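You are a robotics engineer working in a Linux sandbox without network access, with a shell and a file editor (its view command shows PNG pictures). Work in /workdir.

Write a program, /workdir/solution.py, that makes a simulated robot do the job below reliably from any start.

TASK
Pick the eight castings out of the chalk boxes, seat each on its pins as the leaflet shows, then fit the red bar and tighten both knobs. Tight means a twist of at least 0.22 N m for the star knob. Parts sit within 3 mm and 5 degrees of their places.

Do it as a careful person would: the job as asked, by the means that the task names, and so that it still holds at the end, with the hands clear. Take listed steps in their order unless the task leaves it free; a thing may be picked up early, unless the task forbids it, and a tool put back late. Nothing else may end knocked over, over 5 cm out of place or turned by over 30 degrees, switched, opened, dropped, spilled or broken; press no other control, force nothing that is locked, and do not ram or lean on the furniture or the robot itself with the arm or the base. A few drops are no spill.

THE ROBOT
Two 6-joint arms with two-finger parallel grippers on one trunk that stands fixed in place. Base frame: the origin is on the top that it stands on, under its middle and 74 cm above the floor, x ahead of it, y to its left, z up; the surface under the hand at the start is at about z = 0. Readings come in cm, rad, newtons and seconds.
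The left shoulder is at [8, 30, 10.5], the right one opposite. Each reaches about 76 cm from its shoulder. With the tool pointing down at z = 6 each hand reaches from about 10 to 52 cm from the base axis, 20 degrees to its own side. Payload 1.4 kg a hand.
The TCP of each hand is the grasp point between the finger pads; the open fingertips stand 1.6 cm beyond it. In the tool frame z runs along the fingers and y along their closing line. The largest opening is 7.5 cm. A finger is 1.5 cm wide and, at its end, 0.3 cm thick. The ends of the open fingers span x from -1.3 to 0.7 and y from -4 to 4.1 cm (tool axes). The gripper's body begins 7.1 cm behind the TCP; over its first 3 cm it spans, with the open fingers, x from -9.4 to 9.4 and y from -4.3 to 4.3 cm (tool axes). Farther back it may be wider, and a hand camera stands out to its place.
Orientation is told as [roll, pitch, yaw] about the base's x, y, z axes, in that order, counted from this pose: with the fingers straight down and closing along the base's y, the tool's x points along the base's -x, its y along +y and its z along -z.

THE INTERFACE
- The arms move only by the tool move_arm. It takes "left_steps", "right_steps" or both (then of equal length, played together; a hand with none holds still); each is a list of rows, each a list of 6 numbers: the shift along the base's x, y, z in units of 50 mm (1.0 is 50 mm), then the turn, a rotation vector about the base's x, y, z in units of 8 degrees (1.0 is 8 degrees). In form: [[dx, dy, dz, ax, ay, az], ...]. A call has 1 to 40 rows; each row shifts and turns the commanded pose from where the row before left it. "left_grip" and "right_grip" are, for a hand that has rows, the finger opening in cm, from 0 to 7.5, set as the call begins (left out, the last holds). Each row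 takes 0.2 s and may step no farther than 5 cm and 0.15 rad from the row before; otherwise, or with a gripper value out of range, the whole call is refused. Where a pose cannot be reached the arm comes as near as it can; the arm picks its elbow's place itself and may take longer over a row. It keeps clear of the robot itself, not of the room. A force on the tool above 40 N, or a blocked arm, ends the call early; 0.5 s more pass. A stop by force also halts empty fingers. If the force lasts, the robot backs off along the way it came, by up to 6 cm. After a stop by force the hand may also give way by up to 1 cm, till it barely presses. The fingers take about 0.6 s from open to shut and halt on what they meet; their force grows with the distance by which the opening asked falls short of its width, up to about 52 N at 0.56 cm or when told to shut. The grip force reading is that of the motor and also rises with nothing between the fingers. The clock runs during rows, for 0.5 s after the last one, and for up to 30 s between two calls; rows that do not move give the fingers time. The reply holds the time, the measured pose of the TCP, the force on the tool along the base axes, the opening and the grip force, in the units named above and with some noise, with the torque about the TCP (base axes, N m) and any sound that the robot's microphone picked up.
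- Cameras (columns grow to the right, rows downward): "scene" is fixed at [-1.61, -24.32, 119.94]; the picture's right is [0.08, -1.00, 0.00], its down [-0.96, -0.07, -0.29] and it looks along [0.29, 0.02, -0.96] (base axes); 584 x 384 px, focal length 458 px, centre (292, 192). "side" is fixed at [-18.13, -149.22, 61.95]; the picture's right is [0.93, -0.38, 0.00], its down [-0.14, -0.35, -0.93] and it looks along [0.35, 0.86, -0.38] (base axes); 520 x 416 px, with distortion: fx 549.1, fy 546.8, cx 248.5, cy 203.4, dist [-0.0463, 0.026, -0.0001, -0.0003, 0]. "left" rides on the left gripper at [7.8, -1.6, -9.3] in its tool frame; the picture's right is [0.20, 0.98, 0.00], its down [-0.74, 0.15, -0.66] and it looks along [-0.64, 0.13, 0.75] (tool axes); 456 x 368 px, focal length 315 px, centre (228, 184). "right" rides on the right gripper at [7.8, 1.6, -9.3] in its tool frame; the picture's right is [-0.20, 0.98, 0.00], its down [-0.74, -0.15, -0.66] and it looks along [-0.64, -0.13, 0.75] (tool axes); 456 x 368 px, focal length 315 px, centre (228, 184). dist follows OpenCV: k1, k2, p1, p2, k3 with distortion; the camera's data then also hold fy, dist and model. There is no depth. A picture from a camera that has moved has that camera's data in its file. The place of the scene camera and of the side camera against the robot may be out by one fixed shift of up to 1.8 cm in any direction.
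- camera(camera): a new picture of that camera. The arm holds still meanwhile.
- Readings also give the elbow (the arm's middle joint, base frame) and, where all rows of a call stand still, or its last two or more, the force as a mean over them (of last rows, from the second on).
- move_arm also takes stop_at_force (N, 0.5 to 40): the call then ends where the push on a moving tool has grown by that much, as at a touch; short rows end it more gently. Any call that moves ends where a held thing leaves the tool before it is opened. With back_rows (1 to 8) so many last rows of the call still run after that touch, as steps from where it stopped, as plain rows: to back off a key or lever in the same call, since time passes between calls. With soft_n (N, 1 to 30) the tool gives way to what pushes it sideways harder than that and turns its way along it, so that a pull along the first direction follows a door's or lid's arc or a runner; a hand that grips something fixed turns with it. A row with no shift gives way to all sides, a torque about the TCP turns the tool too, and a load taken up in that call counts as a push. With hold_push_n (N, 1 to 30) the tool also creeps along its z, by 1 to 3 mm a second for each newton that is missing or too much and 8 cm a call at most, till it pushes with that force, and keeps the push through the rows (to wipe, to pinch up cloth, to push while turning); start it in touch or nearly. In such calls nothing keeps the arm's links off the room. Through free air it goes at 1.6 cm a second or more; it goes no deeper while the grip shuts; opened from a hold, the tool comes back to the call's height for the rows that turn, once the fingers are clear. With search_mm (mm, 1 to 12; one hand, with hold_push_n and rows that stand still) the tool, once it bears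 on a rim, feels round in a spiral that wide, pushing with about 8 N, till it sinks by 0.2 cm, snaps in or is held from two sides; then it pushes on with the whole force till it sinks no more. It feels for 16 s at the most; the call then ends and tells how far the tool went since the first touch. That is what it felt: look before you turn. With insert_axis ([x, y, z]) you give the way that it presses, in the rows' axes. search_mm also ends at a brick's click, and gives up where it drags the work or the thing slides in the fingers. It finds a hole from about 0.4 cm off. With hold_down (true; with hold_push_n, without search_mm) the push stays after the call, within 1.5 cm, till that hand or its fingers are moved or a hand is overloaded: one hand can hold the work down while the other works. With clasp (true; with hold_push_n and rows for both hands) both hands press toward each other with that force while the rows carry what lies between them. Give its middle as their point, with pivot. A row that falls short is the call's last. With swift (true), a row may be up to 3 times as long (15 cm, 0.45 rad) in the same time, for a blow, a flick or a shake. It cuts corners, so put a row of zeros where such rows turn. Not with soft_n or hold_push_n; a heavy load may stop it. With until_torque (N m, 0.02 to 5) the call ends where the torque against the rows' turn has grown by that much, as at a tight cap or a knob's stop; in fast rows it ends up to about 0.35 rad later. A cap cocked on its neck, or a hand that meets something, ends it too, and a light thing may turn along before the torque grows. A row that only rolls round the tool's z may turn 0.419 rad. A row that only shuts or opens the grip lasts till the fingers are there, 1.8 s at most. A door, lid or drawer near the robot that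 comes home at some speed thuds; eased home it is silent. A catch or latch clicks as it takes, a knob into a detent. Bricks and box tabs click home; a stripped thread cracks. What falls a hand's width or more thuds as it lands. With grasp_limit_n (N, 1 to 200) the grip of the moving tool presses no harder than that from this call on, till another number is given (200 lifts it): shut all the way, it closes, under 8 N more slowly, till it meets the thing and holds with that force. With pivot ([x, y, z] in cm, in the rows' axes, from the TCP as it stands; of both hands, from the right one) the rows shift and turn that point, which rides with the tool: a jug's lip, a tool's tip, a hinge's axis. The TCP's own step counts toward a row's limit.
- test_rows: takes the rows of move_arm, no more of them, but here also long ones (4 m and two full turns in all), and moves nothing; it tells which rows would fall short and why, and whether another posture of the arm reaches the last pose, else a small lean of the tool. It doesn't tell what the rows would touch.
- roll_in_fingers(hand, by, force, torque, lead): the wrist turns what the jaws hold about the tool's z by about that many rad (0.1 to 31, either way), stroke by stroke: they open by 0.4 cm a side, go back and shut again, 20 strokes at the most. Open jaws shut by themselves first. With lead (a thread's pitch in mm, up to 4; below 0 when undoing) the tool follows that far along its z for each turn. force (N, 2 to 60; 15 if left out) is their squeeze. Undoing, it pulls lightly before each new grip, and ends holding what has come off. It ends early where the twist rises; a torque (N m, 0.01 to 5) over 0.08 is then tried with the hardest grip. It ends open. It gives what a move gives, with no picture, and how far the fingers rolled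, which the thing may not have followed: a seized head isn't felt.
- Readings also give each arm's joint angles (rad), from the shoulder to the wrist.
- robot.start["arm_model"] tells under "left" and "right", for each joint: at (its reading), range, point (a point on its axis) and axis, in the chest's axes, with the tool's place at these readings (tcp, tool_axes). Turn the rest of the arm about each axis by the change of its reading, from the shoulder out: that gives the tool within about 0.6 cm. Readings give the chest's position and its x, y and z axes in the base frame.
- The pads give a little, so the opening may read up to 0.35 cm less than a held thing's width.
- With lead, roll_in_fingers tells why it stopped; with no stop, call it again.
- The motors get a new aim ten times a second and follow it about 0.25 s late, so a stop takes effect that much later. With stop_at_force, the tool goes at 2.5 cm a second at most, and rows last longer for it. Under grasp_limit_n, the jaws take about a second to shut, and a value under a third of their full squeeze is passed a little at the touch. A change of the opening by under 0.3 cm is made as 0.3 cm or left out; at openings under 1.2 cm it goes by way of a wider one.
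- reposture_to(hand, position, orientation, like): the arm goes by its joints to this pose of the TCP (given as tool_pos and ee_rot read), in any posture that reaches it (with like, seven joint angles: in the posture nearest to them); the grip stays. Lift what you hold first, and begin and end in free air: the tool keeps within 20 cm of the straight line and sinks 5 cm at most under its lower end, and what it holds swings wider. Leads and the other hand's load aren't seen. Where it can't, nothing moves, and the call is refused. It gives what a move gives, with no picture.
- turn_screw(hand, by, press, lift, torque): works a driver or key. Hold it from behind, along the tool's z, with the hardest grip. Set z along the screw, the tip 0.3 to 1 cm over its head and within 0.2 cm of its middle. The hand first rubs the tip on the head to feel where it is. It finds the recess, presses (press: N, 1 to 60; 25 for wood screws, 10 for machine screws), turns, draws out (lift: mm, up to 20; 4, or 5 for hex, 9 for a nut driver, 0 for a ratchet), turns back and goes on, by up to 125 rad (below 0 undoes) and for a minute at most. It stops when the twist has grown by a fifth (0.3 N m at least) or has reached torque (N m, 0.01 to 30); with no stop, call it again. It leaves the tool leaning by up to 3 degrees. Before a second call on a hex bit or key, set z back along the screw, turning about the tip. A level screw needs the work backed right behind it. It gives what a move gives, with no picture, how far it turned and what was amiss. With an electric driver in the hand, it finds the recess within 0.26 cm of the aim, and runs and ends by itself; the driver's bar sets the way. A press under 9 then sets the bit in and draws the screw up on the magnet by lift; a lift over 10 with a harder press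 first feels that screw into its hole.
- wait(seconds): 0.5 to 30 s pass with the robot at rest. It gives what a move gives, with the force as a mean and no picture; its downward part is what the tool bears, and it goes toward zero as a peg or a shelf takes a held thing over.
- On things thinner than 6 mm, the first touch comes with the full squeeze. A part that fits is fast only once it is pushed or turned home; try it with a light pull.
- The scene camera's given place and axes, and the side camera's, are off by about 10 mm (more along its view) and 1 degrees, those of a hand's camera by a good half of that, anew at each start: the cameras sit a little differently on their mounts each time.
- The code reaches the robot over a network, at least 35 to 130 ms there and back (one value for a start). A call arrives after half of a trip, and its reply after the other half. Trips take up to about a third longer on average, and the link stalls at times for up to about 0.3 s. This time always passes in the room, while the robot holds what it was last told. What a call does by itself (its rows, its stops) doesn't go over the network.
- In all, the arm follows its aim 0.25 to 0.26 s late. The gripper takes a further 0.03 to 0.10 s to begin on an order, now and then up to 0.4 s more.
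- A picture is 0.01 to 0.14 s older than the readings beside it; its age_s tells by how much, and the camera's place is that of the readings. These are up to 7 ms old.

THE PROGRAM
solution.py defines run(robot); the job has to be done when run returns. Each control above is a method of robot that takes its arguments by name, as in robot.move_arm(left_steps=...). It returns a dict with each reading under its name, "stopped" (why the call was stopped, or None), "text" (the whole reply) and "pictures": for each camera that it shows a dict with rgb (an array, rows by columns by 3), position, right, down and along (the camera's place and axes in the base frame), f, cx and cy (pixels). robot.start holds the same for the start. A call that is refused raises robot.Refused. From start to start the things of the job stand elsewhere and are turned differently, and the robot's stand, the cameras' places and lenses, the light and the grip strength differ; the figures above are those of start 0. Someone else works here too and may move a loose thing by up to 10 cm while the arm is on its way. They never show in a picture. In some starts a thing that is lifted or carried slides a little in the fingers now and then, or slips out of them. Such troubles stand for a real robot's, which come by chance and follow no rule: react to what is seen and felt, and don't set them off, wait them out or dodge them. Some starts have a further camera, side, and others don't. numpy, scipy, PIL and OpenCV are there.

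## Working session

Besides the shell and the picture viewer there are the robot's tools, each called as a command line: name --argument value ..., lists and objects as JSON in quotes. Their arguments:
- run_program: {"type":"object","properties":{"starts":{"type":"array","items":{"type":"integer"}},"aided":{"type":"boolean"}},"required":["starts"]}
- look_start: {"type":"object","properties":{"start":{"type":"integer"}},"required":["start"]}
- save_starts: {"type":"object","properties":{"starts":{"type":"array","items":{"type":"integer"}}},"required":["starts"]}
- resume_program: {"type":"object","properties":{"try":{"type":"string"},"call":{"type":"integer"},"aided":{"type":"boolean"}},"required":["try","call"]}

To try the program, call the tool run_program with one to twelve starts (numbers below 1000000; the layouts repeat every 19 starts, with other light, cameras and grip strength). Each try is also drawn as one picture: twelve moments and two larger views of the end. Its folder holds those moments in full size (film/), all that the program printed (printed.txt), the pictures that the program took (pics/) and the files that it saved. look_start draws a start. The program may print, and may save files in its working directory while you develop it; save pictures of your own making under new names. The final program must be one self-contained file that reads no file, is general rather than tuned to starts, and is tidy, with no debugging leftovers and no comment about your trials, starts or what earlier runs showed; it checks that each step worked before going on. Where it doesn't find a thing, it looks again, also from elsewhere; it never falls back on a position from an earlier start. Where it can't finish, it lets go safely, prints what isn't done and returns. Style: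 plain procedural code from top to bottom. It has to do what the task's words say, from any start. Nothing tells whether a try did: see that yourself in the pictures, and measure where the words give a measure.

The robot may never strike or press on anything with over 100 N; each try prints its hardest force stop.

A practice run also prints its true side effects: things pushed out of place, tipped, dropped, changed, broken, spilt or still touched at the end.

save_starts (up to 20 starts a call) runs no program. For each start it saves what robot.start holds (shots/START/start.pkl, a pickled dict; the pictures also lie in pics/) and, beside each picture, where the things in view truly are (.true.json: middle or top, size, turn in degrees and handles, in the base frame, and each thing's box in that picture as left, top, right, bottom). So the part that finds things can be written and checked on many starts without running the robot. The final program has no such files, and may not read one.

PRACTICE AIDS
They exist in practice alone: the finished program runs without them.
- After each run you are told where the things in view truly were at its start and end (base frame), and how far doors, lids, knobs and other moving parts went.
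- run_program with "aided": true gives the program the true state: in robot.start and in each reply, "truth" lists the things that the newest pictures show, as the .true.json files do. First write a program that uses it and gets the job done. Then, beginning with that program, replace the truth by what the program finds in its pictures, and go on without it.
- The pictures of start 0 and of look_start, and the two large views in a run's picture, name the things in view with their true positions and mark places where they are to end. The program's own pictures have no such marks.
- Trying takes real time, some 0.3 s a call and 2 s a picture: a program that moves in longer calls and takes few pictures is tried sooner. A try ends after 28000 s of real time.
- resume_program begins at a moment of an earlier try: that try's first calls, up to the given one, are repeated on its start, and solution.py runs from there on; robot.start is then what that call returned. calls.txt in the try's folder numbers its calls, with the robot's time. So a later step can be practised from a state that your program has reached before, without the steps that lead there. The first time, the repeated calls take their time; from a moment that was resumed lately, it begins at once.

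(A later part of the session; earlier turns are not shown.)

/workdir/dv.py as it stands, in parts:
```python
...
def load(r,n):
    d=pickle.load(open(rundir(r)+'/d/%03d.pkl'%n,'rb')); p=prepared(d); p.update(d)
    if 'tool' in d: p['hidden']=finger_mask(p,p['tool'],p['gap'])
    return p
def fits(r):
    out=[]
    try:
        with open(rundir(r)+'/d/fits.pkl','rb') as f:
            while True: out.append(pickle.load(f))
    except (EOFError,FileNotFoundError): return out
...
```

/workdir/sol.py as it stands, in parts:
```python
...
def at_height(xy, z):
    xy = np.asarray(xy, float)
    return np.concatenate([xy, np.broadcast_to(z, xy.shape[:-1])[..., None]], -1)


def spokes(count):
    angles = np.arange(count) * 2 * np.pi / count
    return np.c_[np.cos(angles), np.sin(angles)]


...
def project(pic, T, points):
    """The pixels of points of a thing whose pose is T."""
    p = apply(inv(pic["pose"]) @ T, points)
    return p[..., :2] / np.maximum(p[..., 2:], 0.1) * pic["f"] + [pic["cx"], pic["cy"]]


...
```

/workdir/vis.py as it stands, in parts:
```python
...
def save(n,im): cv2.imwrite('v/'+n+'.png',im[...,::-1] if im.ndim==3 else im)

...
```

View /workdir/v/a.png

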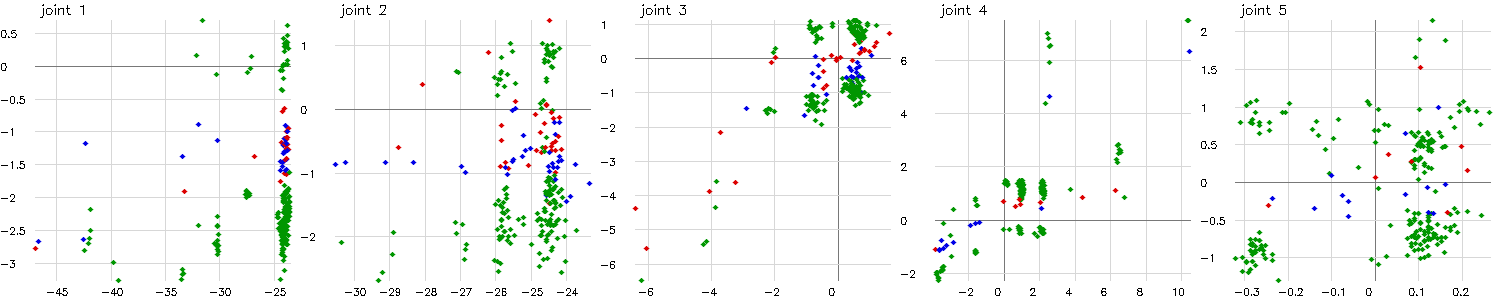

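```bash
cd /workdir && cp -r src src_011
python - <<'E'
from dv import *
ims=[]
for r,n in (('11_19',123),('11_24',38)):
    p=load(r,n); ims.append(p)
p=ims[0]; a=cv2.resize(p['rgb'][80:180,185:305],None,fx=6,fy=6,interpolation=cv2.INTER_CUBIC)
F=[x for x in fits('11_19') if x[0]==123][0]; T=p['pose']@F[3]
for r,z in((0.8,0),(0.8,.2),(0.85,.8),(0.85,1.5)):
    for u in project(p,T,at_height(r*spokes(24),z)): cv2.circle(a,(int((u[0]-185)*6),int((u[1]-80)*6)),2,(0,255,0),-1)
b=cv2.resize(ims[1]['rgb'][35:235,210:350],None,fx=3,fy=3,interpolation=cv2.INTER_CUBIC)
save('a',np.hstack([a,b]))
E
```

```text
(no output)
```

View /workdir/v/a.png

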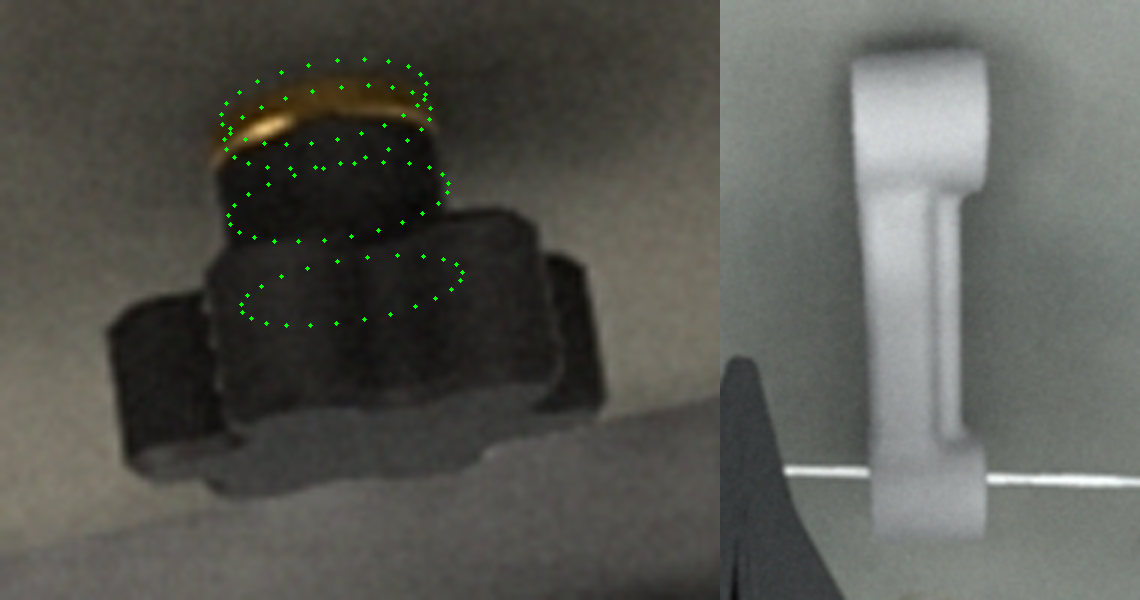

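```bash
cd /workdir; wc -l src/*.py hooks.py; cat src/00_head.py src/10_geom.py src/20_edges.py
```

```text
  120 src/00_head.py
   99 src/10_geom.py
  112 src/20_edges.py
  147 src/30_models.py
  194 src/40_find.py
  254 src/50_arm.py
  155 src/60_see.py
  153 src/65_things.py
  102 src/70_plan.py
  183 src/80_handle.py
   70 src/85_knob.py
   75 src/90_run.py
  118 hooks.py
 1782 total
"""Load the pin jig: seat eight castings, fit the red keeper bar, tighten both star knobs.

Lengths are in cm and angles in rad. A pose is a 4 x 4 matrix. The scene camera gives the rough
places. The hand cameras give the exact ones: they see the fingers, the thing between them and
the yellow outlines on the jig in one picture, so the arms' own errors drop out.
"""
import cv2
import numpy as np
from numpy.linalg import inv, norm
from scipy.ndimage import map_coordinates
from scipy.spatial.distance import cdist
from scipy.spatial.transform import Rotation

DEG = np.pi / 180
PIXEL_WEIGHT = 0.5

# ---------------------------------------------------------------- the robot

SIDES = ("left", "right")
BASE = {"left": (6.0, 30.0), "right": (6.0, -30.0)}
SHOULDER_Z, SHOULDER_OUT, UPPER_ARM, FOREARM = 10.5, 2.0, 26.4, (24.5, 6.0)
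WRIST, HAND, TCP_OUT = 7.39, 16.64, 4.4
DOWN = np.diag([-1.0, 1.0, -1.0, 1.0])
JOINT_RANGE = {"left": np.array([[-1.7, -1.2, 0.6, -1.5, -1.45, -2.03], [2.55, 2.0, 3.0, 1.52, 1.45, 2.03]]),
               "right": np.array([[-2.55, -1.2, 0.6, -1.5, -1.45, -2.03], [1.7, 2.0, 3.0, 1.52, 1.45, 2.03]])}
# Friction makes a joint trail its command by about TRAIL; LEVER is its distance from the tool.
TRAIL = np.array([0.4, 1.35, 1.2, 1.25, 0.97, 0.8]) * DEG
LEVER = np.array([40.0, 40.0, 36.0, 25.0, 18.0, 8.0])
# Postures of the left arm: drawn in, turned out of the other's way, and out of the scene camera's view.
TUCKED = np.array([0.0, 0.0, 1.55, 1.35, 0.0, 0.0])
ASIDE = np.array([1.1, 0.0, 1.55, 1.35, 0.0, 0.0])
AWAY = np.array([2.45, 0.5, 1.2, 1.2, 0.0, 0.0])
OPEN, TIP = 7.5, 1.6
# The hand may lean about its closing line, fingers outward, to reach farther.
LEANS = np.array([-24, -16, -8, 0, 8, 16, 24, 32, 38, 44]) * DEG
CAMERA_AT, VIEW_RAY = np.array([7.8, 0.0, -9.3]), np.array([-0.49, 0.0, 0.872])
# A finger's outline as its camera sees it, in tool axes, y counted from the gripping face.
FINGER_OUTLINE = np.array([[0.52, 2.23, -4.33], [0.57, 0.85, -1.17], [0.62, 0.31, 1.56],
                           [0.56, 0.05, 1.5], [-0.55, 0.04, 1.46], [-2.81, 0.12, -0.99]])
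# Its cross sections: z, least x, greatest x, inner y, outer y.
FINGER_SECTIONS = [(1.55, -0.55, 0.62, 0.0, 0.3), (-1.15, -2.9, 0.6, 0.05, 0.85),
                   (-4.3, -5.8, 0.7, 0.15, 2.3), (-7.0, -7.5, 0.9, 0.3, 3.6)]
# The arms refuse poses at which one of these balls (x, y, z, radius in tool axes) meets the robot's
# body, taken as upright rounded boxes: x, y, half length, half width, height, rounding.
GUARDS = np.array([(x, way * y, z, radius) for way in (-1, 1) for x, y, z, radius in
                   [(0.3, 4.9, -2.8, 1.3), (-0.5, 3.4, -4.8, 3.3), (-4.8, 0.6, -7.4, 6.9), (-4.8, 6.2, -5.6, 1.3),
                    (8.9, 2.0, -9.4, 2.0)]])
BODY = [(6, 30, 0, 0, 10.65, 5.8), (6, 30, 4.0, 11.8, 3.7, 0), (6, -30, 0, 0, 10.65, 5.8), (6, -30, 4.0, 11.8, 3.7, 0),
        (0, 0, 0, 0, 100, 4.0)]

# ---------------------------------------------------------------- the work

# A casting is a set of bosses (x, y, radius, bore radius) joined by webs (boss, boss, half
# width at each end). Boss 0 lies under the bar; x points from there to the edge of the jig.
CASTING_HEIGHT, WEB_HEIGHT = 2.0, 1.4
SHAPES = {
    "steering arm": dict(bosses=[(0, 0, 1.1, 0.5), (3.4, 0, 1.1, 0.5), (8.2, 2.6, 1.2, 0.6)],
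                         webs=[(0, 1, 0.92, 0.92), (1, 2, 0.92, 0.72)], pinned=[0, 2]),
    "hub carrier": dict(bosses=[(0, 0, 1.1, 0.5), (4.4, 0, 2.1, 1.3), (8.4, 2.4, 0.9, 0.4)],
                        webs=[(0, 1, 0.82, 1.3), (1, 2, 1.1, 0.61)], pinned=[0, 1]),
    "drop link": dict(bosses=[(0, 0, 1.1, 0.5), (8.0, 0, 1.5, 0.8)],
                      webs=[(0, 1, 0.71, 0.9)], pinned=[0, 1]),
    "caliper bracket": dict(bosses=[(0, 0, 1.1, 0.5), (8.4, 0, 1.1, 0.5), (3.0, 2.9, 1.0, 0.4)],
                            webs=[(0, 1, 0.61, 0.61), (1, 2, 0.61, 0.61), (0, 2, 0.61, 0.61)], pinned=[0, 1]),
    "wishbone": dict(bosses=[(0, 0, 1.1, 0.5), (7.8, 1.8, 1.0, 0.5), (7.8, -1.8, 1.0, 0.5)],
                     webs=[(0, 1, 0.62, 0.62), (0, 2, 0.62, 0.62)], pinned=[0, 1, 2]),
}
# Where the jaws take each shape: x, y, the directions of the jaws' faces in degrees, width, cost.
# Grips that cost ROUGH_GRIP or more serve mainly to move a casting to a handier place.
ROUGH_GRIP, SECOND_MOVE = 2.0, 40.0
GRIPS = {
    "steering arm": [(5.4, 1.1, [28], 1.7, 0.2), (3.37, 0.12, [14], 2.3, 0.6), (8.3, 2.65, [8, 48], 2.4, 2.0),
                     (8.4, 2.7, [-5, 62], 2.5, 3.0), (-0.2, 0, [-15, 15], 2.3, 2.5), (-0.3, 0, [-30, 30], 2.4, 3.5)],
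    "hub carrier": [(4.4, 0, [5, 15, 25], 4.2, 0.0), (4.4, 0, [-5, 35], 4.2, 0.4), (4.4, 0, [-15, 45], 4.2, 1.0),
                    (4.4, 0, [-25, 55], 4.3, 2.5)],
    "drop link": [(4.2, 0, [0], 1.65, 0.0), (8.0, 0, [-25, -12, 12, 25], 3.0, 2.0), (8.2, 0, [-40, 40], 3.1, 3.0)],
    "caliper bracket": [(3.0, 1.65, [0], 4.5, 0.0), (3.0, 1.6, [-10, 10], 4.6, 2.0), (8.6, 0, [-28, -14], 2.4, 3.0),
                        (-0.3, -0.1, [22, 37], 2.5, 3.5)],
    "wishbone": [(4.8, 0, [0], 3.9, 0.0), (7.8, 0, [0], 5.6, 2.0), (-0.2, 0, [-15, 15], 2.3, 3.0),
                 (-0.3, 0, [-30, 30], 2.4, 4.0)],
}
# The nests in the leaflet's order: shape, hand (-1 is its mirror image), row, y on the jig.
NESTS = {
    "far steering arm": ("steering arm", 1, 1, 9.48), "far hub carrier": ("hub carrier", -1, 1, 4.21),
    "drop link": ("drop link", 1, 1, -3.61), "far caliper bracket": ("caliper bracket", -1, 1, -9.43),
    "near caliper bracket": ("caliper bracket", 1, -1, 12.23), "wishbone": ("wishbone", 1, -1, 3.61),
    "near steering arm": ("steering arm", -1, -1, -4.97), "near hub carrier": ("hub carrier", 1, -1, -10.23),
}
ROW_X, OUTLINE_GAP = 1.52, 0.1
# The jig's origin is the middle of its plate's top.
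PLATE_HALF, PLATE_TOP = (12.5, 17.8), 1.2
PAD_TOP, INNER_PIN_TOP, PIN_TOP, POST_TOP, STUD_TOP, STUD_Y = 0.6, 2.4, 3.7, 2.6, 4.5, 15.8
JIG_CELL = 0.05
RIM_IN, RIM_OUT, RIM_Z, RING_POINTS = 0.01, 0.04, 0.03, 28
BAR_HALF, BAR_THICK, RIB_HALF, RIB_TOP = (17.2, 2.2), 0.8, (11.0, 0.6), 2.4
KNOB_HEIGHT, STAR_FOOT, STAR_CORE, LOBE_OUT, LOBE_RADIUS = 2.7, 1.57, 1.39, 1.376, 0.53
# A knob drops by LEAD_IN onto its stud before the thread takes. It is turned on to TIGHT (N m).
LEAD_IN, PITCH, TIGHT = 0.33, 0.125, 0.6
# A thing is lined up HOVER over its pins. If it doesn't go on, it is aimed a little aside the next time.
HOVER = 0.5
NUDGES = [(0, 0), (0, 0), (0.17, 0), (-0.17, 0), (0, 0.17), (0, -0.17)]
LEAFLET_SLOPE, WALL_X = 2.75, 75.0
# The robot's post and the feet of its arms: x, y, radius, height.
FIXTURES = [(0, 0, 6.5, 4.0), (0, 0, 4.0, 100.0), (6, 30, 5.5, 30.0), (6, -30, 5.5, 30.0)]
# The height maps: corner and number of cells.
MAP, MAP_CELL = (np.array([-30.0, -105.0]), (440, 840)), 0.25
# Where things are looked for: corner and size.
TABLE = np.array([-10.0, -95.0]), (85, 190)

# ---------------------------------------------------------------- the belief

# One vector holds what the hand cameras teach: the jig's x, y, yaw and z, the x, y and yaw of the
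# loose thing in view, and for each arm six joint offsets, two sags and the camera's tilt.
JIG_AT, LOOSE_AT = slice(0, 4), slice(4, 7)
ARM_AT = {"left": slice(7, 18), "right": slice(18, 29)}
DOUBT = np.r_[4.0, 4.0, 0.05, 0.1, 4.0, 4.0, 0.5, np.tile(np.repeat([2.0, 0.7, 0.6], [6, 2, 3]) * DEG, 2)]
VIEW_NOISE = np.array([0.3 * DEG] * 3 + [0.12] * 3)
# How far a fit may stray from its prior, for a thing on the table and for one in the hand.
ON_TABLE = np.array([0.015, 0.015, 0.1, 0.6, 0.6, 0.3])
IN_HAND = np.array([0.03, 0.03, 0.1, 0.3, 0.3, 0.1])

# ---------------------------------------------------------------- poses

def turn(x=0.0, y=0.0, z=0.0):
    """The pose that turns by this rotation vector."""
    T = np.eye(4)
    T[:3, :3] = cv2.Rodrigues(np.array([x, y, z], float))[0]
    return T


def shift(x=0.0, y=0.0, z=0.0):
    T = np.eye(4)
    T[:3, 3] = x, y, z
    return T


def flat(x, y, yaw, z=0.0):
    """The pose of a thing that lies level."""
    return shift(x, y, z) @ turn(z=yaw)


def twist(v):
    """The pose of six numbers: rotation vector, then shift."""
    return shift(*v[3:6]) @ turn(*v[:3])


def untwist(T):
    return np.r_[Rotation.from_matrix(T[:3, :3]).as_rotvec(), T[:3, 3]]


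def yaw_of(T):
    return np.arctan2(T[1, 0] - T[0, 1], T[0, 0] + T[1, 1])


def tilt_of(T):
    return np.arccos(np.clip(T[2, 2], -1, 1))


def levelled(T, z=None):
    return flat(T[0, 3], T[1, 3], yaw_of(T), T[2, 3] if z is None else z)


def apply(T, points):
    return np.asarray(points) @ T[:3, :3].T + T[:3, 3]


def apply_each(poses, points):
    return np.swapaxes(poses[..., :3, :3] @ points.T + poses[..., :3, 3:], -1, -2)


def at_height(xy, z):
    xy = np.asarray(xy, float)
    return np.concatenate([xy, np.broadcast_to(z, xy.shape[:-1])[..., None]], -1)


def spokes(count):
    angles = np.arange(count) * 2 * np.pi / count
    return np.c_[np.cos(angles), np.sin(angles)]


def wrap(angle):
    return (angle + np.pi) % (2 * np.pi) - np.pi


def hinge(axis, angles):
    """A stack of poses that turn about the x, y or z axis (0, 1, 2)."""
    T = np.tile(np.eye(4), np.shape(angles) + (1, 1))
    i, j = (axis + 1) % 3, (axis + 2) % 3
    T[..., i, i] = T[..., j, j] = np.cos(angles)
    T[..., j, i], T[..., i, j] = np.sin(angles), -np.sin(angles)
    return T


def forward(side, q):
    """The tool's pose at joint angles (azimuth, shoulder, elbow, pitch, yaw, roll), or a stack of such."""
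    azimuth, shoulder, elbow, pitch, yaw, roll = np.moveaxis(q, -1, 0)
    return (shift(*BASE[side], SHOULDER_Z) @ hinge(2, azimuth) @ shift(SHOULDER_OUT) @ hinge(1, shoulder)
            @ shift(z=UPPER_ARM) @ hinge(1, elbow - np.pi / 2) @ shift(FOREARM[0], 0, FOREARM[1])
            @ hinge(1, pitch - np.pi / 2) @ shift(z=-WRIST) @ hinge(0, yaw) @ shift(z=-HAND)
            @ hinge(2, roll) @ shift(-TCP_OUT) @ DOWN)


def inverse(side, T):
    """The joint angles for one tool pose or a stack of them. Too far a pose gives a straight elbow."""
    x, z = T[..., :3, 0], T[..., :3, 2]
    w = T[..., :3, 3] - TCP_OUT * x - HAND * z - [*BASE[side], SHOULDER_Z]
    azimuth = np.arctan2(w[..., 1], w[..., 0])
    c, s = np.cos(azimuth), np.sin(azimuth)
    yaw = np.arcsin(np.clip(c * z[..., 1] - s * z[..., 0], -1, 1))
    pitch = np.arctan2(-c * z[..., 0] - s * z[..., 1], -z[..., 2])
    ahead = np.stack([c * np.cos(pitch), s * np.cos(pitch), -np.sin(pitch)], -1)
    roll = np.arctan2(-(x * np.cross(ahead, z)).sum(-1), -(x * ahead).sum(-1))
    r = np.hypot(w[..., 0], w[..., 1]) - SHOULDER_OUT + WRIST * np.sin(pitch)
    h = w[..., 2] + WRIST * np.cos(pitch)
    length = np.hypot(*FOREARM)
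    bend = np.arccos(np.clip((r * r + h * h - UPPER_ARM ** 2 - length ** 2) / (2 * UPPER_ARM * length), -1, 1))
    shoulder = np.arctan2(r, h) - np.arctan2(length * np.sin(bend), UPPER_ARM + length * np.cos(bend))
    elbow = bend + np.arctan2(FOREARM[1], FOREARM[0])
    return np.stack([azimuth, shoulder, elbow, pitch + np.pi - shoulder - elbow, yaw, roll], -1)

# ---------------------------------------------------------------- pictures and edges

def prepared(picture):
    """Adds the given camera pose and the channels that the finders work on."""
    rgb = picture["rgb"].astype(np.float32)
    axes = Rotation.from_matrix(np.c_[picture["right"], picture["down"], picture["along"]])
    given = shift(*picture["position"])
    given[:3, :3] = axes.as_matrix()
    red, green, blue, shade = (cv2.GaussianBlur(np.log(channel + 30), (0, 0), 0.7)
                               for channel in (*cv2.split(rgb), rgb.mean(2)))
    return dict(picture, given=given, pose=given, colour=rgb, shade=shade, red=red - green, blue=blue - red,
                hidden=np.zeros_like(shade))


def project(pic, T, points):
    """The pixels of points of a thing whose pose is T."""
    p = apply(inv(pic["pose"]) @ T, points)
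    return p[..., :2] / np.maximum(p[..., 2:], 0.1) * pic["f"] + [pic["cx"], pic["cy"]]


def on_plane(pic, camera, pixels, z):
    """Where the rays of these pixels meet the plane at height z, and how far off that is."""
    rays = at_height((pixels - [pic["cx"], pic["cy"]]) / pic["f"], 1.0) @ camera[:3, :3].T
    depth = (z - camera[2, 3]) / np.minimum(rays[..., 2], -1e-3)
    return camera[:2, 3] + rays[..., :2] * depth[..., None], depth


def sample(image, pixels):
    uv = (pixels.reshape(-1, pixels.shape[-2], 2) - 0.5).astype(np.float32)
    values = [cv2.remap(image, uv[i:i + 30000], None, cv2.INTER_LINEAR, borderMode=cv2.BORDER_REPLICATE)
              for i in range(0, len(uv), 30000)]
    return np.concatenate(values).reshape(pixels.shape[:-1] + image.shape[2:])


def in_sight(pic, pixels):
    rows, columns = pic["hidden"].shape
    inside = ((pixels > 2) & (pixels < [columns - 2, rows - 2])).all(-1)
    return inside & (sample(pic["hidden"], pixels) < 0.5)


def edge_points(points, along, brighter):
    """Edge model: each point with a step along its edge and a step toward the brighter side."""
    return np.stack([points, points + 0.02 * along, points + 0.02 * brighter], 1)


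def level_edges(xy, z, brighter):
    return edge_points(at_height(xy, z), at_height(brighter[:, ::-1] * [-1, 1], 0.0), at_height(brighter, 0.0))


def edge_pixels(pic, T, edges):
    uv = project(pic, T, edges)
    normal = (uv[:, 1] - uv[:, 0])[:, ::-1] * [-1, 1]
    normal *= (np.sign((normal * (uv[:, 2] - uv[:, 0])).sum(1)) / (norm(normal, axis=1) + 1e-9))[:, None]
    return uv[:, 0], normal


def best_shift(pic, channel, edges, T, shifts, blur=1.5):
    """Of T moved by each of these shifts, the pose whose edges match best, and its score."""
    image = cv2.GaussianBlur(pic[channel], (0, 0), blur)
    normal = edge_pixels(pic, T, edges)[1] * blur
    uv = project(pic, T, edges[:, 0] + shifts[:, None])
    slope = sample(image, uv + normal) - sample(image, uv - normal)
    score = (np.tanh(slope / 0.12) * in_sight(pic, uv)).mean(1)
    return T @ shift(*shifts[score.argmax()]), score.max()


def linearised(function, v):
    value = function(v)
    return value, np.stack([(function(v + 1e-3 * d) - value) / 1e-3 for d in np.eye(len(v))], 1)


def solve(residuals, v, steps, soft):
    """Gauss-Newton steps on robustly weighted pixel errors and a unit prior: result and covariance."""
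    for _ in range(steps):
        r, jacobian = linearised(residuals, v)
        weighted = jacobian.T / (1 + (r / soft) ** 2) * PIXEL_WEIGHT
        covariance = inv(weighted @ jacobian + np.eye(len(v)))
        v = v - covariance @ (weighted @ r + v)
    return v, covariance


def fit_edges(pic, channel, edges, prior, spread, start=None, reaches=(6, 4, 2.5, 1.5)):
    """The pose near the prior that lays the model on the picture's edges.

    spread is the prior's uncertainty as a twist. The result also has the pose's covariance, the
    share of the model that is in sight, and the share of that which lies on edges.
    """
    v = np.zeros(6) if start is None else untwist(inv(prior) @ start) / spread
    for reach in reaches:
        uv, normal = edge_pixels(pic, prior @ twist(v * spread), edges)
        steps = np.arange(-reach - 1, reach + 1.1, 0.25)
        profile = sample(pic[channel], uv[:, None] + steps[:, None] * normal[:, None])
        slope, steps = profile[:, 8:] - profile[:, :-8], steps[4:-4]
        pick = (slope * np.exp(-0.5 * (steps / reach) ** 2)).argmax(1)
        seen = in_sight(pic, uv)
        good = seen & (slope[np.arange(len(uv)), pick] > 0.06) & (abs(steps[pick]) < reach)
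        goal = ((uv + steps[pick, None] * normal) * normal).sum(1)

        def errors(v):
            return ((project(pic, prior @ twist(v * spread), edges[:, 0]) * normal).sum(1) - goal)[good]

        v, covariance = solve(errors, v, 3, reach / 3)
    good[good] = abs(errors(v)) < 1.0
    return dict(pose=prior @ twist(v * spread), covariance=covariance * np.outer(spread, spread),
                good=good, seen=seen.mean(), match=good.sum() / max(seen.sum(), 25))


def grid_of(*spans):
    """All points of a grid, each axis given as (half width, step)."""
    axes = [np.arange(-half, half + 1e-6, step) for half, step in spans]
    return np.stack(np.meshgrid(*axes, indexing="ij"), -1).reshape(-1, len(spans))
```

```bash
cd /workdir; cat src/30_models.py src/40_find.py
```

```text
# ---------------------------------------------------------------- models of the things

def casting_shape(name):
    """Bosses, webs and nest of a casting, about the middle of its underside."""
    shape, hand, row, y = NESTS[name]
    bosses = np.array(SHAPES[shape]["bosses"], float) * [1, hand, 1, 1]
    middle = bosses[:, :2].mean(0)
    bosses[:, :2] -= middle
    grips = [(x - middle[0], hand * y - middle[1], hand * angle * DEG + half, width, cost)
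             for x, y, angles, width, cost in GRIPS[shape] for angle in angles for half in (0, np.pi)]
    return dict(SHAPES[shape], name=name, bosses=bosses, grips=grips,
                nest=flat(row * ROW_X, y, np.pi * (row < 0), PAD_TOP) @ shift(*middle))


def casting_model(name):
    model = casting_shape(name)
    bosses, ring = model["bosses"], spokes(RING_POINTS)
    edges = [level_edges(np.r_[b[:2] + ring * (b[3] + RIM_IN), b[:2] + ring * (b[2] - RIM_OUT)],
                         CASTING_HEIGHT - RIM_Z, np.r_[ring, -ring]) for b in bosses]
    xy = grid_of((7.0, 0.1), (5.0, 0.1))
    xy = xy[outline_distance(model, xy) < 0]
    on_boss = (norm(xy[:, None] - bosses[:, :2], axis=2) < bosses[:, 2]).any(1)
    relief = at_height(xy, np.where(on_boss, CASTING_HEIGHT, WEB_HEIGHT))
    return dict(model, kind="casting", channel="shade", edges=np.concatenate(edges), relief=relief,
                marks=at_height(bosses[model["pinned"], :2], 0.0), entry=PIN_TOP - PAD_TOP, turns=1,
                **grip_table(model["grips"], 0.35))


def rounded_box(half, radius, step):
    """Points round a rectangle with rounded corners, and their outward normals."""
    points, normals = [], []
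    for k, normal in enumerate(spokes(4)):
        along, length = normal[::-1] * [-1, 1], half[1 - k % 2] - radius
        for t in np.linspace(-length, length, int(2 * length / step[k % 2]) + 2):
            points.append(normal * half[k % 2] + t * along)
            normals.append(normal)
    return np.array(points), np.array(normals)


def bar_model():
    xy = grid_of((BAR_HALF[0], 0.1), (BAR_HALF[1], 0.1))
    relief = at_height(xy, np.where((abs(xy) <= RIB_HALF).all(1), RIB_TOP, BAR_THICK))
    prisms = [(*rounded_box(BAR_HALF, 0.6, (0.15, 0.4)), 0.0, BAR_THICK),
              (*rounded_box(RIB_HALF, 0.1, (0.3, 0.4)), BAR_THICK, RIB_TOP)]
    grips = [(0.0, 0.0, yaw, 2 * RIB_HALF[1], 0.0) for yaw in (0, np.pi)]
    return dict(kind="bar", channel="red", polarity=-1, prisms=prisms, relief=relief, turns=2,
                nest=flat(0, 0, np.pi / 2, POST_TOP), entry=STUD_TOP - POST_TOP,
                marks=np.array([(-STUD_Y, 0, 0), (STUD_Y, 0, 0)]), **grip_table(grips, BAR_THICK + 0.4))


def knob_model(way):
    ring = spokes(24)
    prisms = [(LOBE_OUT * lobe + LOBE_RADIUS * ring, ring, STAR_FOOT + 0.05, KNOB_HEIGHT - 0.05) for lobe in spokes(6)]
    prisms.append((STAR_CORE * ring, ring, STAR_FOOT + 0.05, KNOB_HEIGHT - 0.05))
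    width = 2 * (LOBE_OUT * np.sin(60 * DEG) + LOBE_RADIUS)
    grips = [(0.0, 0.0, k * 15 * DEG, *((3.8, ROUGH_GRIP) if k % 4 else (width, 0.0))) for k in range(24)]
    return dict(kind="knob", channel="shade", polarity=1, prisms=prisms, turns=24,
                relief=disc(0, 0, LOBE_OUT + LOBE_RADIUS, KNOB_HEIGHT), marks=np.zeros((1, 3)),
                nest=flat(0, way * STUD_Y, 0, POST_TOP + BAR_THICK), entry=STUD_TOP - POST_TOP - BAR_THICK,
                **grip_table(grips, 1.0))


def grip_table(grips, floor):
    """Each grip at each lean, as the tool's pose on the thing, with the fingertips at height floor."""
    table = []
    for x, y, yaw, width, cost in grips:
        for lean in LEANS:
            pose = flat(x, y, yaw) @ turn(y=-lean) @ DOWN @ shift(0.25 * np.sin(3 * lean), 0, -0.85)
            lowest = apply(pose, [(-0.55, 0, TIP), (0.6, 0, TIP)])[:, 2].min()
            table.append((shift(z=floor - lowest) @ pose, width, lean, cost >= ROUGH_GRIP,
                          cost + ((lean - 6 * DEG) / 0.35) ** 2))
    columns = dict(zip(("grips", "widths", "leans", "rough", "costs"), map(np.array, zip(*table))))
    return dict(columns, setbacks={side: np.zeros(len(table)) for side in SIDES})


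def edges_of(model, pic, T):
    """A casting's bright rims; of the bar or a knob, the outline that it shows to this camera."""
    if "edges" in model:
        return model["edges"]
    eye, edges = (inv(T) @ pic["pose"])[:2, 3], []
    cover = np.zeros(pic["shade"].shape, np.float32)
    for xy, normals, foot, top in model["prisms"]:
        edges.append(level_edges(xy, np.where(((eye - xy) * normals).sum(1) > 0, foot, top), normals))
        corners = np.clip(project(pic, T, np.r_[at_height(xy, foot), at_height(xy, top)]) - 0.5, -2000, 2000)
        cv2.fillConvexPoly(cover, cv2.convexHull((corners * 8).astype(np.int32)), 1.0, shift=3)
    edges = np.concatenate(edges)
    uv, normal = edge_pixels(pic, T, edges)
    edges = edges[sample(cover, (uv + 2.5 * normal)[None])[0] < 0.3]
    edges[:, 2] = edges[:, 0] + model["polarity"] * (edges[:, 2] - edges[:, 0])
    return edges


def outline_distance(model, xy):
    """How far points lie outside a casting's outline, seen from above."""
    bosses = model["bosses"]
    distance = (norm(xy[:, None] - bosses[:, :2], axis=2) - bosses[:, 2]).min(1)
    for i, j, half_i, half_j in model["webs"]:
        start, span = bosses[i, :2], bosses[j, :2] - bosses[i, :2]
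        t = np.clip((xy - start) @ span / (span @ span), 0, 1)
        distance = np.minimum(distance, norm(xy - start - t[:, None] * span, axis=1) - half_i - t * (half_j - half_i))
    return distance


def jig_map():
    """The distance to the nearest yellow outline, on a grid of JIG_CELL over the plate."""
    xy = grid_of((PLATE_HALF[0] + 2, JIG_CELL), (PLATE_HALF[1] + 2, JIG_CELL))
    distance = np.min([outline_distance(model, apply(inv(model["nest"]), at_height(xy, 0.0))[:, :2])
                       for model in map(casting_shape, NESTS)], 0) - OUTLINE_GAP
    return distance.reshape(len(np.unique(xy[:, 0])), -1)


def jig_relief():
    """Points on top of the jig's plate, pins and studs."""
    points = [at_height(grid_of((PLATE_HALF[0], MAP_CELL / 2), (PLATE_HALF[1], MAP_CELL / 2)), 0.0)]
    for model in map(casting_shape, NESTS):
        for x, y, _, bore in model["bosses"]:
            points.append(disc(*apply(model["nest"], (x, y, 0))[:2], bore, PAD_TOP))
        for (x, y, _, bore), top in zip(model["bosses"][model["pinned"]], (INNER_PIN_TOP, PIN_TOP, PIN_TOP)):
            points.append(disc(*apply(model["nest"], (x, y, 0))[:2], bore, top))
    for y in (-STUD_Y, STUD_Y):
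        points += [disc(0, y, 1.0, POST_TOP), disc(0, y, 0.4, STUD_TOP)]
    return np.concatenate(points)


def finger_edges(gap):
    edges = []
    for way in (-1, 1):
        corners = (FINGER_OUTLINE + [0, gap / 2, 0]) * [1, way, 1]
        outward = [(0, way, 0), (0, way, 0), (0, 0, 1), (-0.5, -way, 0.5), (-1, -way, 0)]
        for start, end, out, count in zip(corners, corners[1:], outward, (10, 10, 3, 4, 14)):
            points = start + (np.arange(count)[:, None] + 0.5) / count * (end - start)
            edges.append(edge_points(points, (end - start) / norm(end - start), np.array(out, float)))
    return np.concatenate(edges)


def finger_mask(pic, tool, gap):
    """1 where the hand hides the view of its own camera."""
    mask = np.zeros(pic["shade"].shape, np.uint8)
    for way in (-1, 1):
        corners = [project(pic, tool, [(x, way * (gap / 2 + y), z) for x, y in
                                       ((back, inner), (front, inner), (front, outer))])
                   for z, back, front, inner, outer in FINGER_SECTIONS]
        for pair in zip(corners, corners[1:]):
            cv2.fillConvexPoly(mask, cv2.convexHull(np.concatenate(pair).astype(np.int32)), 1)
    mask[-45:] = 1
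    return cv2.dilate(mask, np.ones((7, 7), np.uint8)).astype(np.float32)

# ---------------------------------------------------------------- finding things in a picture

def yellow_lines(pic):
    """The pixels along the middle of thin yellow lines."""
    rgb = np.log(pic["colour"] + 30)
    yellow = cv2.GaussianBlur((rgb[..., 0] + rgb[..., 1]) / 2 - rgb[..., 2], (0, 0), 1.3)
    gy, gx = np.gradient(yellow)
    gxy, gxx = np.gradient(gx)
    gyy = np.gradient(gy, axis=0)
    curve = (gxx + gyy) / 2 - np.hypot((gxx - gyy) / 2, gxy)
    angle = 0.5 * np.arctan2(2 * gxy, gxx - gyy) + np.pi / 2
    nx, ny = np.cos(angle), np.sin(angle)
    step = -(gx * nx + gy * ny) / np.minimum(curve, -1e-6)
    around = cv2.blur(pic["shade"], (9, 9))
    line = (curve < -0.014) & (abs(step) < 0.6) & (pic["shade"] > around) & (pic["red"] < 0.25) & (pic["hidden"] == 0)
    rows, columns = np.nonzero(line)
    return np.c_[columns + 0.5 + (step * nx)[line], rows + 0.5 + (step * ny)[line]]


def off_outline(outlines, xy):
    cells = (xy + np.add(PLATE_HALF, 2)) / JIG_CELL
    return map_coordinates(outlines, np.moveaxis(cells, -1, 0), order=1, mode="nearest")


def fit_jig(pic, outlines, prior, spread, search):
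    """The jig's pose that lays its outlines on the picture's yellow lines, and how many points agree."""
    pixels = yellow_lines(pic)
    xy, depth = on_plane(pic, inv(prior) @ pic["pose"], pixels, 0.0)
    near = (abs(xy) < np.add(PLATE_HALF, search)).all(1)
    pixels, xy, scale = pixels[near], xy[near], pic["f"] / depth[near]
    if len(pixels) < 60:
        return dict(count=0, match=0.0)
    shifts = grid_of((search, 0.2), (search, 0.2))
    score = np.exp(-(off_outline(outlines, xy[::1 + len(xy) // 400] - shifts[:, None]) / 0.25) ** 2).mean(1)

    def errors(v):
        camera = inv(prior @ twist(v * spread)) @ pic["pose"]
        return off_outline(outlines, on_plane(pic, camera, pixels, 0.0)[0]) * scale

    v = np.r_[0, 0, 0, shifts[score.argmax()], 0] / spread
    for soft in (6, 3, 1.5, 0.7):
        v, covariance = solve(errors, v, 3, soft)
    agree = abs(errors(v)) < 0.8
    return dict(pose=prior @ twist(v * spread), covariance=covariance * np.outer(spread, spread),
                count=agree.sum(), match=agree.mean())


def top_view(pic, channel, corner, size, cell, z):
    """A channel resampled on the plane at height z, rows along x and columns along y."""
    x, y = (corner[i] + cell * np.arange(int(size[i] / cell)) for i in (0, 1))
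    points = at_height(np.stack(np.meshgrid(x, y, indexing="ij"), -1), z)
    pixels = project(pic, np.eye(4), points)
    return sample(pic[channel], pixels), in_sight(pic, pixels)


def peaks(image, floor, apart, most):
    """The highest local maxima, as (row, column)."""
    top = (image >= cv2.dilate(image, np.ones((apart, apart), np.uint8))) & (image > floor)
    return np.argwhere(top)[np.argsort(-image[top])[:most]]


def ring_response(view, visible, radius, bore, cell):
    """How much each place of a top view looks like a bright boss with a dark bore."""
    reach = int((radius + 0.45) / cell)
    r = np.hypot(*np.mgrid[-reach:reach + 1, -reach:reach + 1]) * cell
    zones = [r < bore, (r > bore + 0.08) & (r < radius - 0.05), (r > radius + 0.08) & (r < radius + 0.45)]
    hole, face, rim = (cv2.filter2D(view, -1, (zone / zone.sum()).astype(np.float32)) for zone in zones)
    quarters = []
    for way in spokes(4):
        zone = zones[1] & (np.tensordot(way, np.mgrid[-reach:reach + 1, -reach:reach + 1], 1) * cell > 0.6 * r)
        quarters.append(cv2.filter2D(view, -1, (zone / zone.sum()).astype(np.float32)))
    return np.where(visible, np.minimum(np.min(quarters, 0) - hole, 2 * (face - rim) + 0.1), 0).astype(np.float32)


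def casting_template(model, blur):
    """Points on and around a casting, with the shade expected there."""
    xy = grid_of((7.0, 0.2), (5.0, 0.2))
    outside = outline_distance(model, xy)
    r = norm(xy[:, None] - model["bosses"][:, :2], axis=2)

    def smooth(values, width):
        return cv2.GaussianBlur(values.reshape(71, -1).astype(np.float32), (0, 0), width / 0.2).ravel()

    def within(radii):
        return np.clip((radii - r).max(1) / 0.2 + 0.5, 0, 1)

    value = np.where(outside < -0.1, 0.15, -0.6 * smooth(outside < 0, 0.8))
    value += within(model["bosses"][:, 2] - 0.05) * (0.5 - value)
    value += within(model["bosses"][:, 3]) * (-0.7 - value)
    z = np.select([within(model["bosses"][:, 2] + 0.3) > 0, outside < 0], [CASTING_HEIGHT, WEB_HEIGHT], 0.7)
    return at_height(xy, z)[outside < 0.6], smooth(value, blur)[outside < 0.6]


def likeness(pic, template, poses):
    """The correlation of the picture with a template at each pose, less for what is out of sight."""
    points, value = template
    pixels = project(pic, np.eye(4), apply_each(poses, points))
    weight = in_sight(pic, pixels).astype(np.float32)
    count = weight.sum(1, keepdims=True) + 1e-6
    seen = sample(pic["shade"], pixels)
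    seen = (seen - (seen * weight).sum(1, keepdims=True) / count) * weight
    value = (value - (value * weight).sum(1, keepdims=True) / count) * weight
    spread = ((seen ** 2).sum(1) + 0.05 ** 2 * count[:, 0]) * ((value ** 2).sum(1) + 1e-6)
    return (seen * value).sum(1) / np.sqrt(spread) * np.sqrt(weight.mean(1))


def spot_castings(pic, models, corner, size, cell):
    """Likely places of these castings on the table within an area: (likeness, name, pose), best first."""
    view, visible = top_view(pic, "shade", corner, size, cell, CASTING_HEIGHT)
    rings = {(r, bore): ring_response(view, visible, r, bore, cell)
             for r, bore in {tuple(b[2:]) for model in models for b in model["bosses"]}}
    loose = {key: cv2.dilate(image, np.ones((3, 3), np.uint8)) for key, image in rings.items()}
    angles = np.arange(180) * 2 * DEG
    turns = np.array([turn(z=angle)[:2, :2] for angle in angles])
    blur = max(0.08, 0.6 * pic["pose"][2, 3] / pic["f"])
    found = []
    for model in models:
        bosses, template, tried = model["bosses"], casting_template(model, blur), []
        for anchor in bosses[:2]:
            spots = corner + cell * peaks(rings[tuple(anchor[2:])], 0.03, int(1.2 / cell) | 1, 60)
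            places = spots[:, None, None] + np.einsum("aij,bj->abi", turns, bosses[:, :2] - anchor[:2])
            for spot, place in zip(spots, places):
                cells = (place - corner)[..., ::-1] / cell + 0.5
                fit = np.mean([np.tanh(sample(loose[tuple(b[2:])], cells[None, :, i])[0] / 0.2)
                               for i, b in enumerate(bosses)], 0)
                tried += [(fit[a], flat(*spot, angles[a]) @ shift(*-anchor[:2]))
                          for a, _ in peaks(fit[:, None], 0.1, 9, 3)]
        poses = np.array([T for _, T in sorted(tried, key=lambda entry: -entry[0])[:60]]).reshape(-1, 4, 4)
        if not len(poses):
            continue
        for T in poses[np.argsort(-likeness(pic, template, poses))[:6]]:
            for step in (0.2, 0.1, 0.1):
                options = T @ np.array([flat(x * step, y * step, a * step / 4) for x, y, a in grid_of(*[(1, 1)] * 3)])
                scores = likeness(pic, template, options)
                T = options[scores.argmax()]
            found.append((scores.max(), model["name"], T))
    return sorted(found, key=lambda entry: -entry[0])


def spot_rectangle(pic, channel, half, z):
    """The place on the table of a rectangle that stands out in this channel: (likeness, pose)."""
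    view, visible = top_view(pic, channel, *TABLE, 0.5, z)
    view = np.where(visible, np.clip((view - np.median(view[visible])) / 0.3, 0, 1), 0.3).astype(np.float32)
    reach = np.ceil(np.hypot(*half) + 3)
    xy = grid_of((reach, 0.5), (reach, 0.5))
    best = (0.0, np.eye(4))
    for angle in np.arange(-90, 90, 2) * DEG:
        outside = (abs(xy @ turn(z=angle)[:2, :2]) - half).max(1).reshape(int(4 * reach + 1), -1)
        inner, rim = outside < 0, (outside > 0.5) & (outside < 3)
        response = cv2.filter2D(view, -1, (inner / inner.sum() - rim / rim.sum()).astype(np.float32))
        if response.max() > best[0]:
            cell = np.unravel_index(response.argmax(), response.shape)
            best = (response.max(), flat(*(TABLE[0] + 0.5 * np.array(cell)), angle))
    return best


def spot_knobs(pic, corner, size, cell):
    """Likely places of knobs within an area, as dark discs on the bare table: (likeness, pose), best first."""
    view, visible = top_view(pic, "shade", corner, size, cell, KNOB_HEIGHT - 0.5)
    if not visible.any():
        return []
    view = view - np.median(view[visible])
    reach = int(3.6 / cell)
    offsets = np.mgrid[-reach:reach + 1, -reach:reach + 1] * cell
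    r = np.hypot(*offsets)
    inner, outer = [], []
    for way in spokes(6):
        sector = np.tensordot(way, offsets, 1) >= 0.8 * r
        for means, zone in ((inner, sector & (r < 1.5)), (outer, sector & (r > 2.6) & (r < 3.6))):
            means.append(cv2.filter2D(view, -1, (zone / zone.sum()).astype(np.float32)))
    around = np.median(outer, 0)
    contrast = np.minimum(around - np.max(inner, 0), 0.4) - np.sort(abs(outer - around), 0)[3] - abs(around) / 2
    visible[[0, 1, 2, -3, -2, -1]] = visible[:, [0, 1, 2, -3, -2, -1]] = False
    contrast = np.where(visible, cv2.blur(contrast, (3, 3)), 0).astype(np.float32)
    return [(3 * contrast[tuple(spot)], flat(*(corner + cell * spot), 0.0))
            for spot in peaks(contrast, 0.1, int(4 / cell) | 1, 8)]


def spot_leaflet(pic, jig):
    """The ends of the foot of the leaflet's stand: the near edge of the white area beyond the jig."""
    corner, cell = jig[:2, 3] + [8, -50], 0.25
    view, visible = top_view(pic, "shade", corner, (36, 100), cell, 0.0)
    table = np.median(top_view(pic, "shade", corner - [25, 0], (25, 100), 1.0, 0.0)[0])
    white = cv2.morphologyEx((visible & (view > table + 0.25)).astype(np.uint8), cv2.MORPH_CLOSE, np.ones((5, 5)))
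    count, labels, stats, _ = cv2.connectedComponentsWithStats(white)
    if count < 2 or stats[1:, cv2.CC_STAT_AREA].max() * cell ** 2 < 100:
        return None
    area = labels == 1 + stats[1:, cv2.CC_STAT_AREA].argmax()
    columns = np.flatnonzero(area.any(0))
    front = corner + cell * np.c_[area.argmax(0)[columns], columns]
    lines = [(slope, x) for slope in np.arange(-0.5, 0.5, 0.01) for x in front[::8] @ [1, -slope]]
    on_line = max((abs(front @ [1, -slope] - x) < 0.5 for slope, x in lines), key=np.sum)
    return front[on_line][[0, -1]]
```

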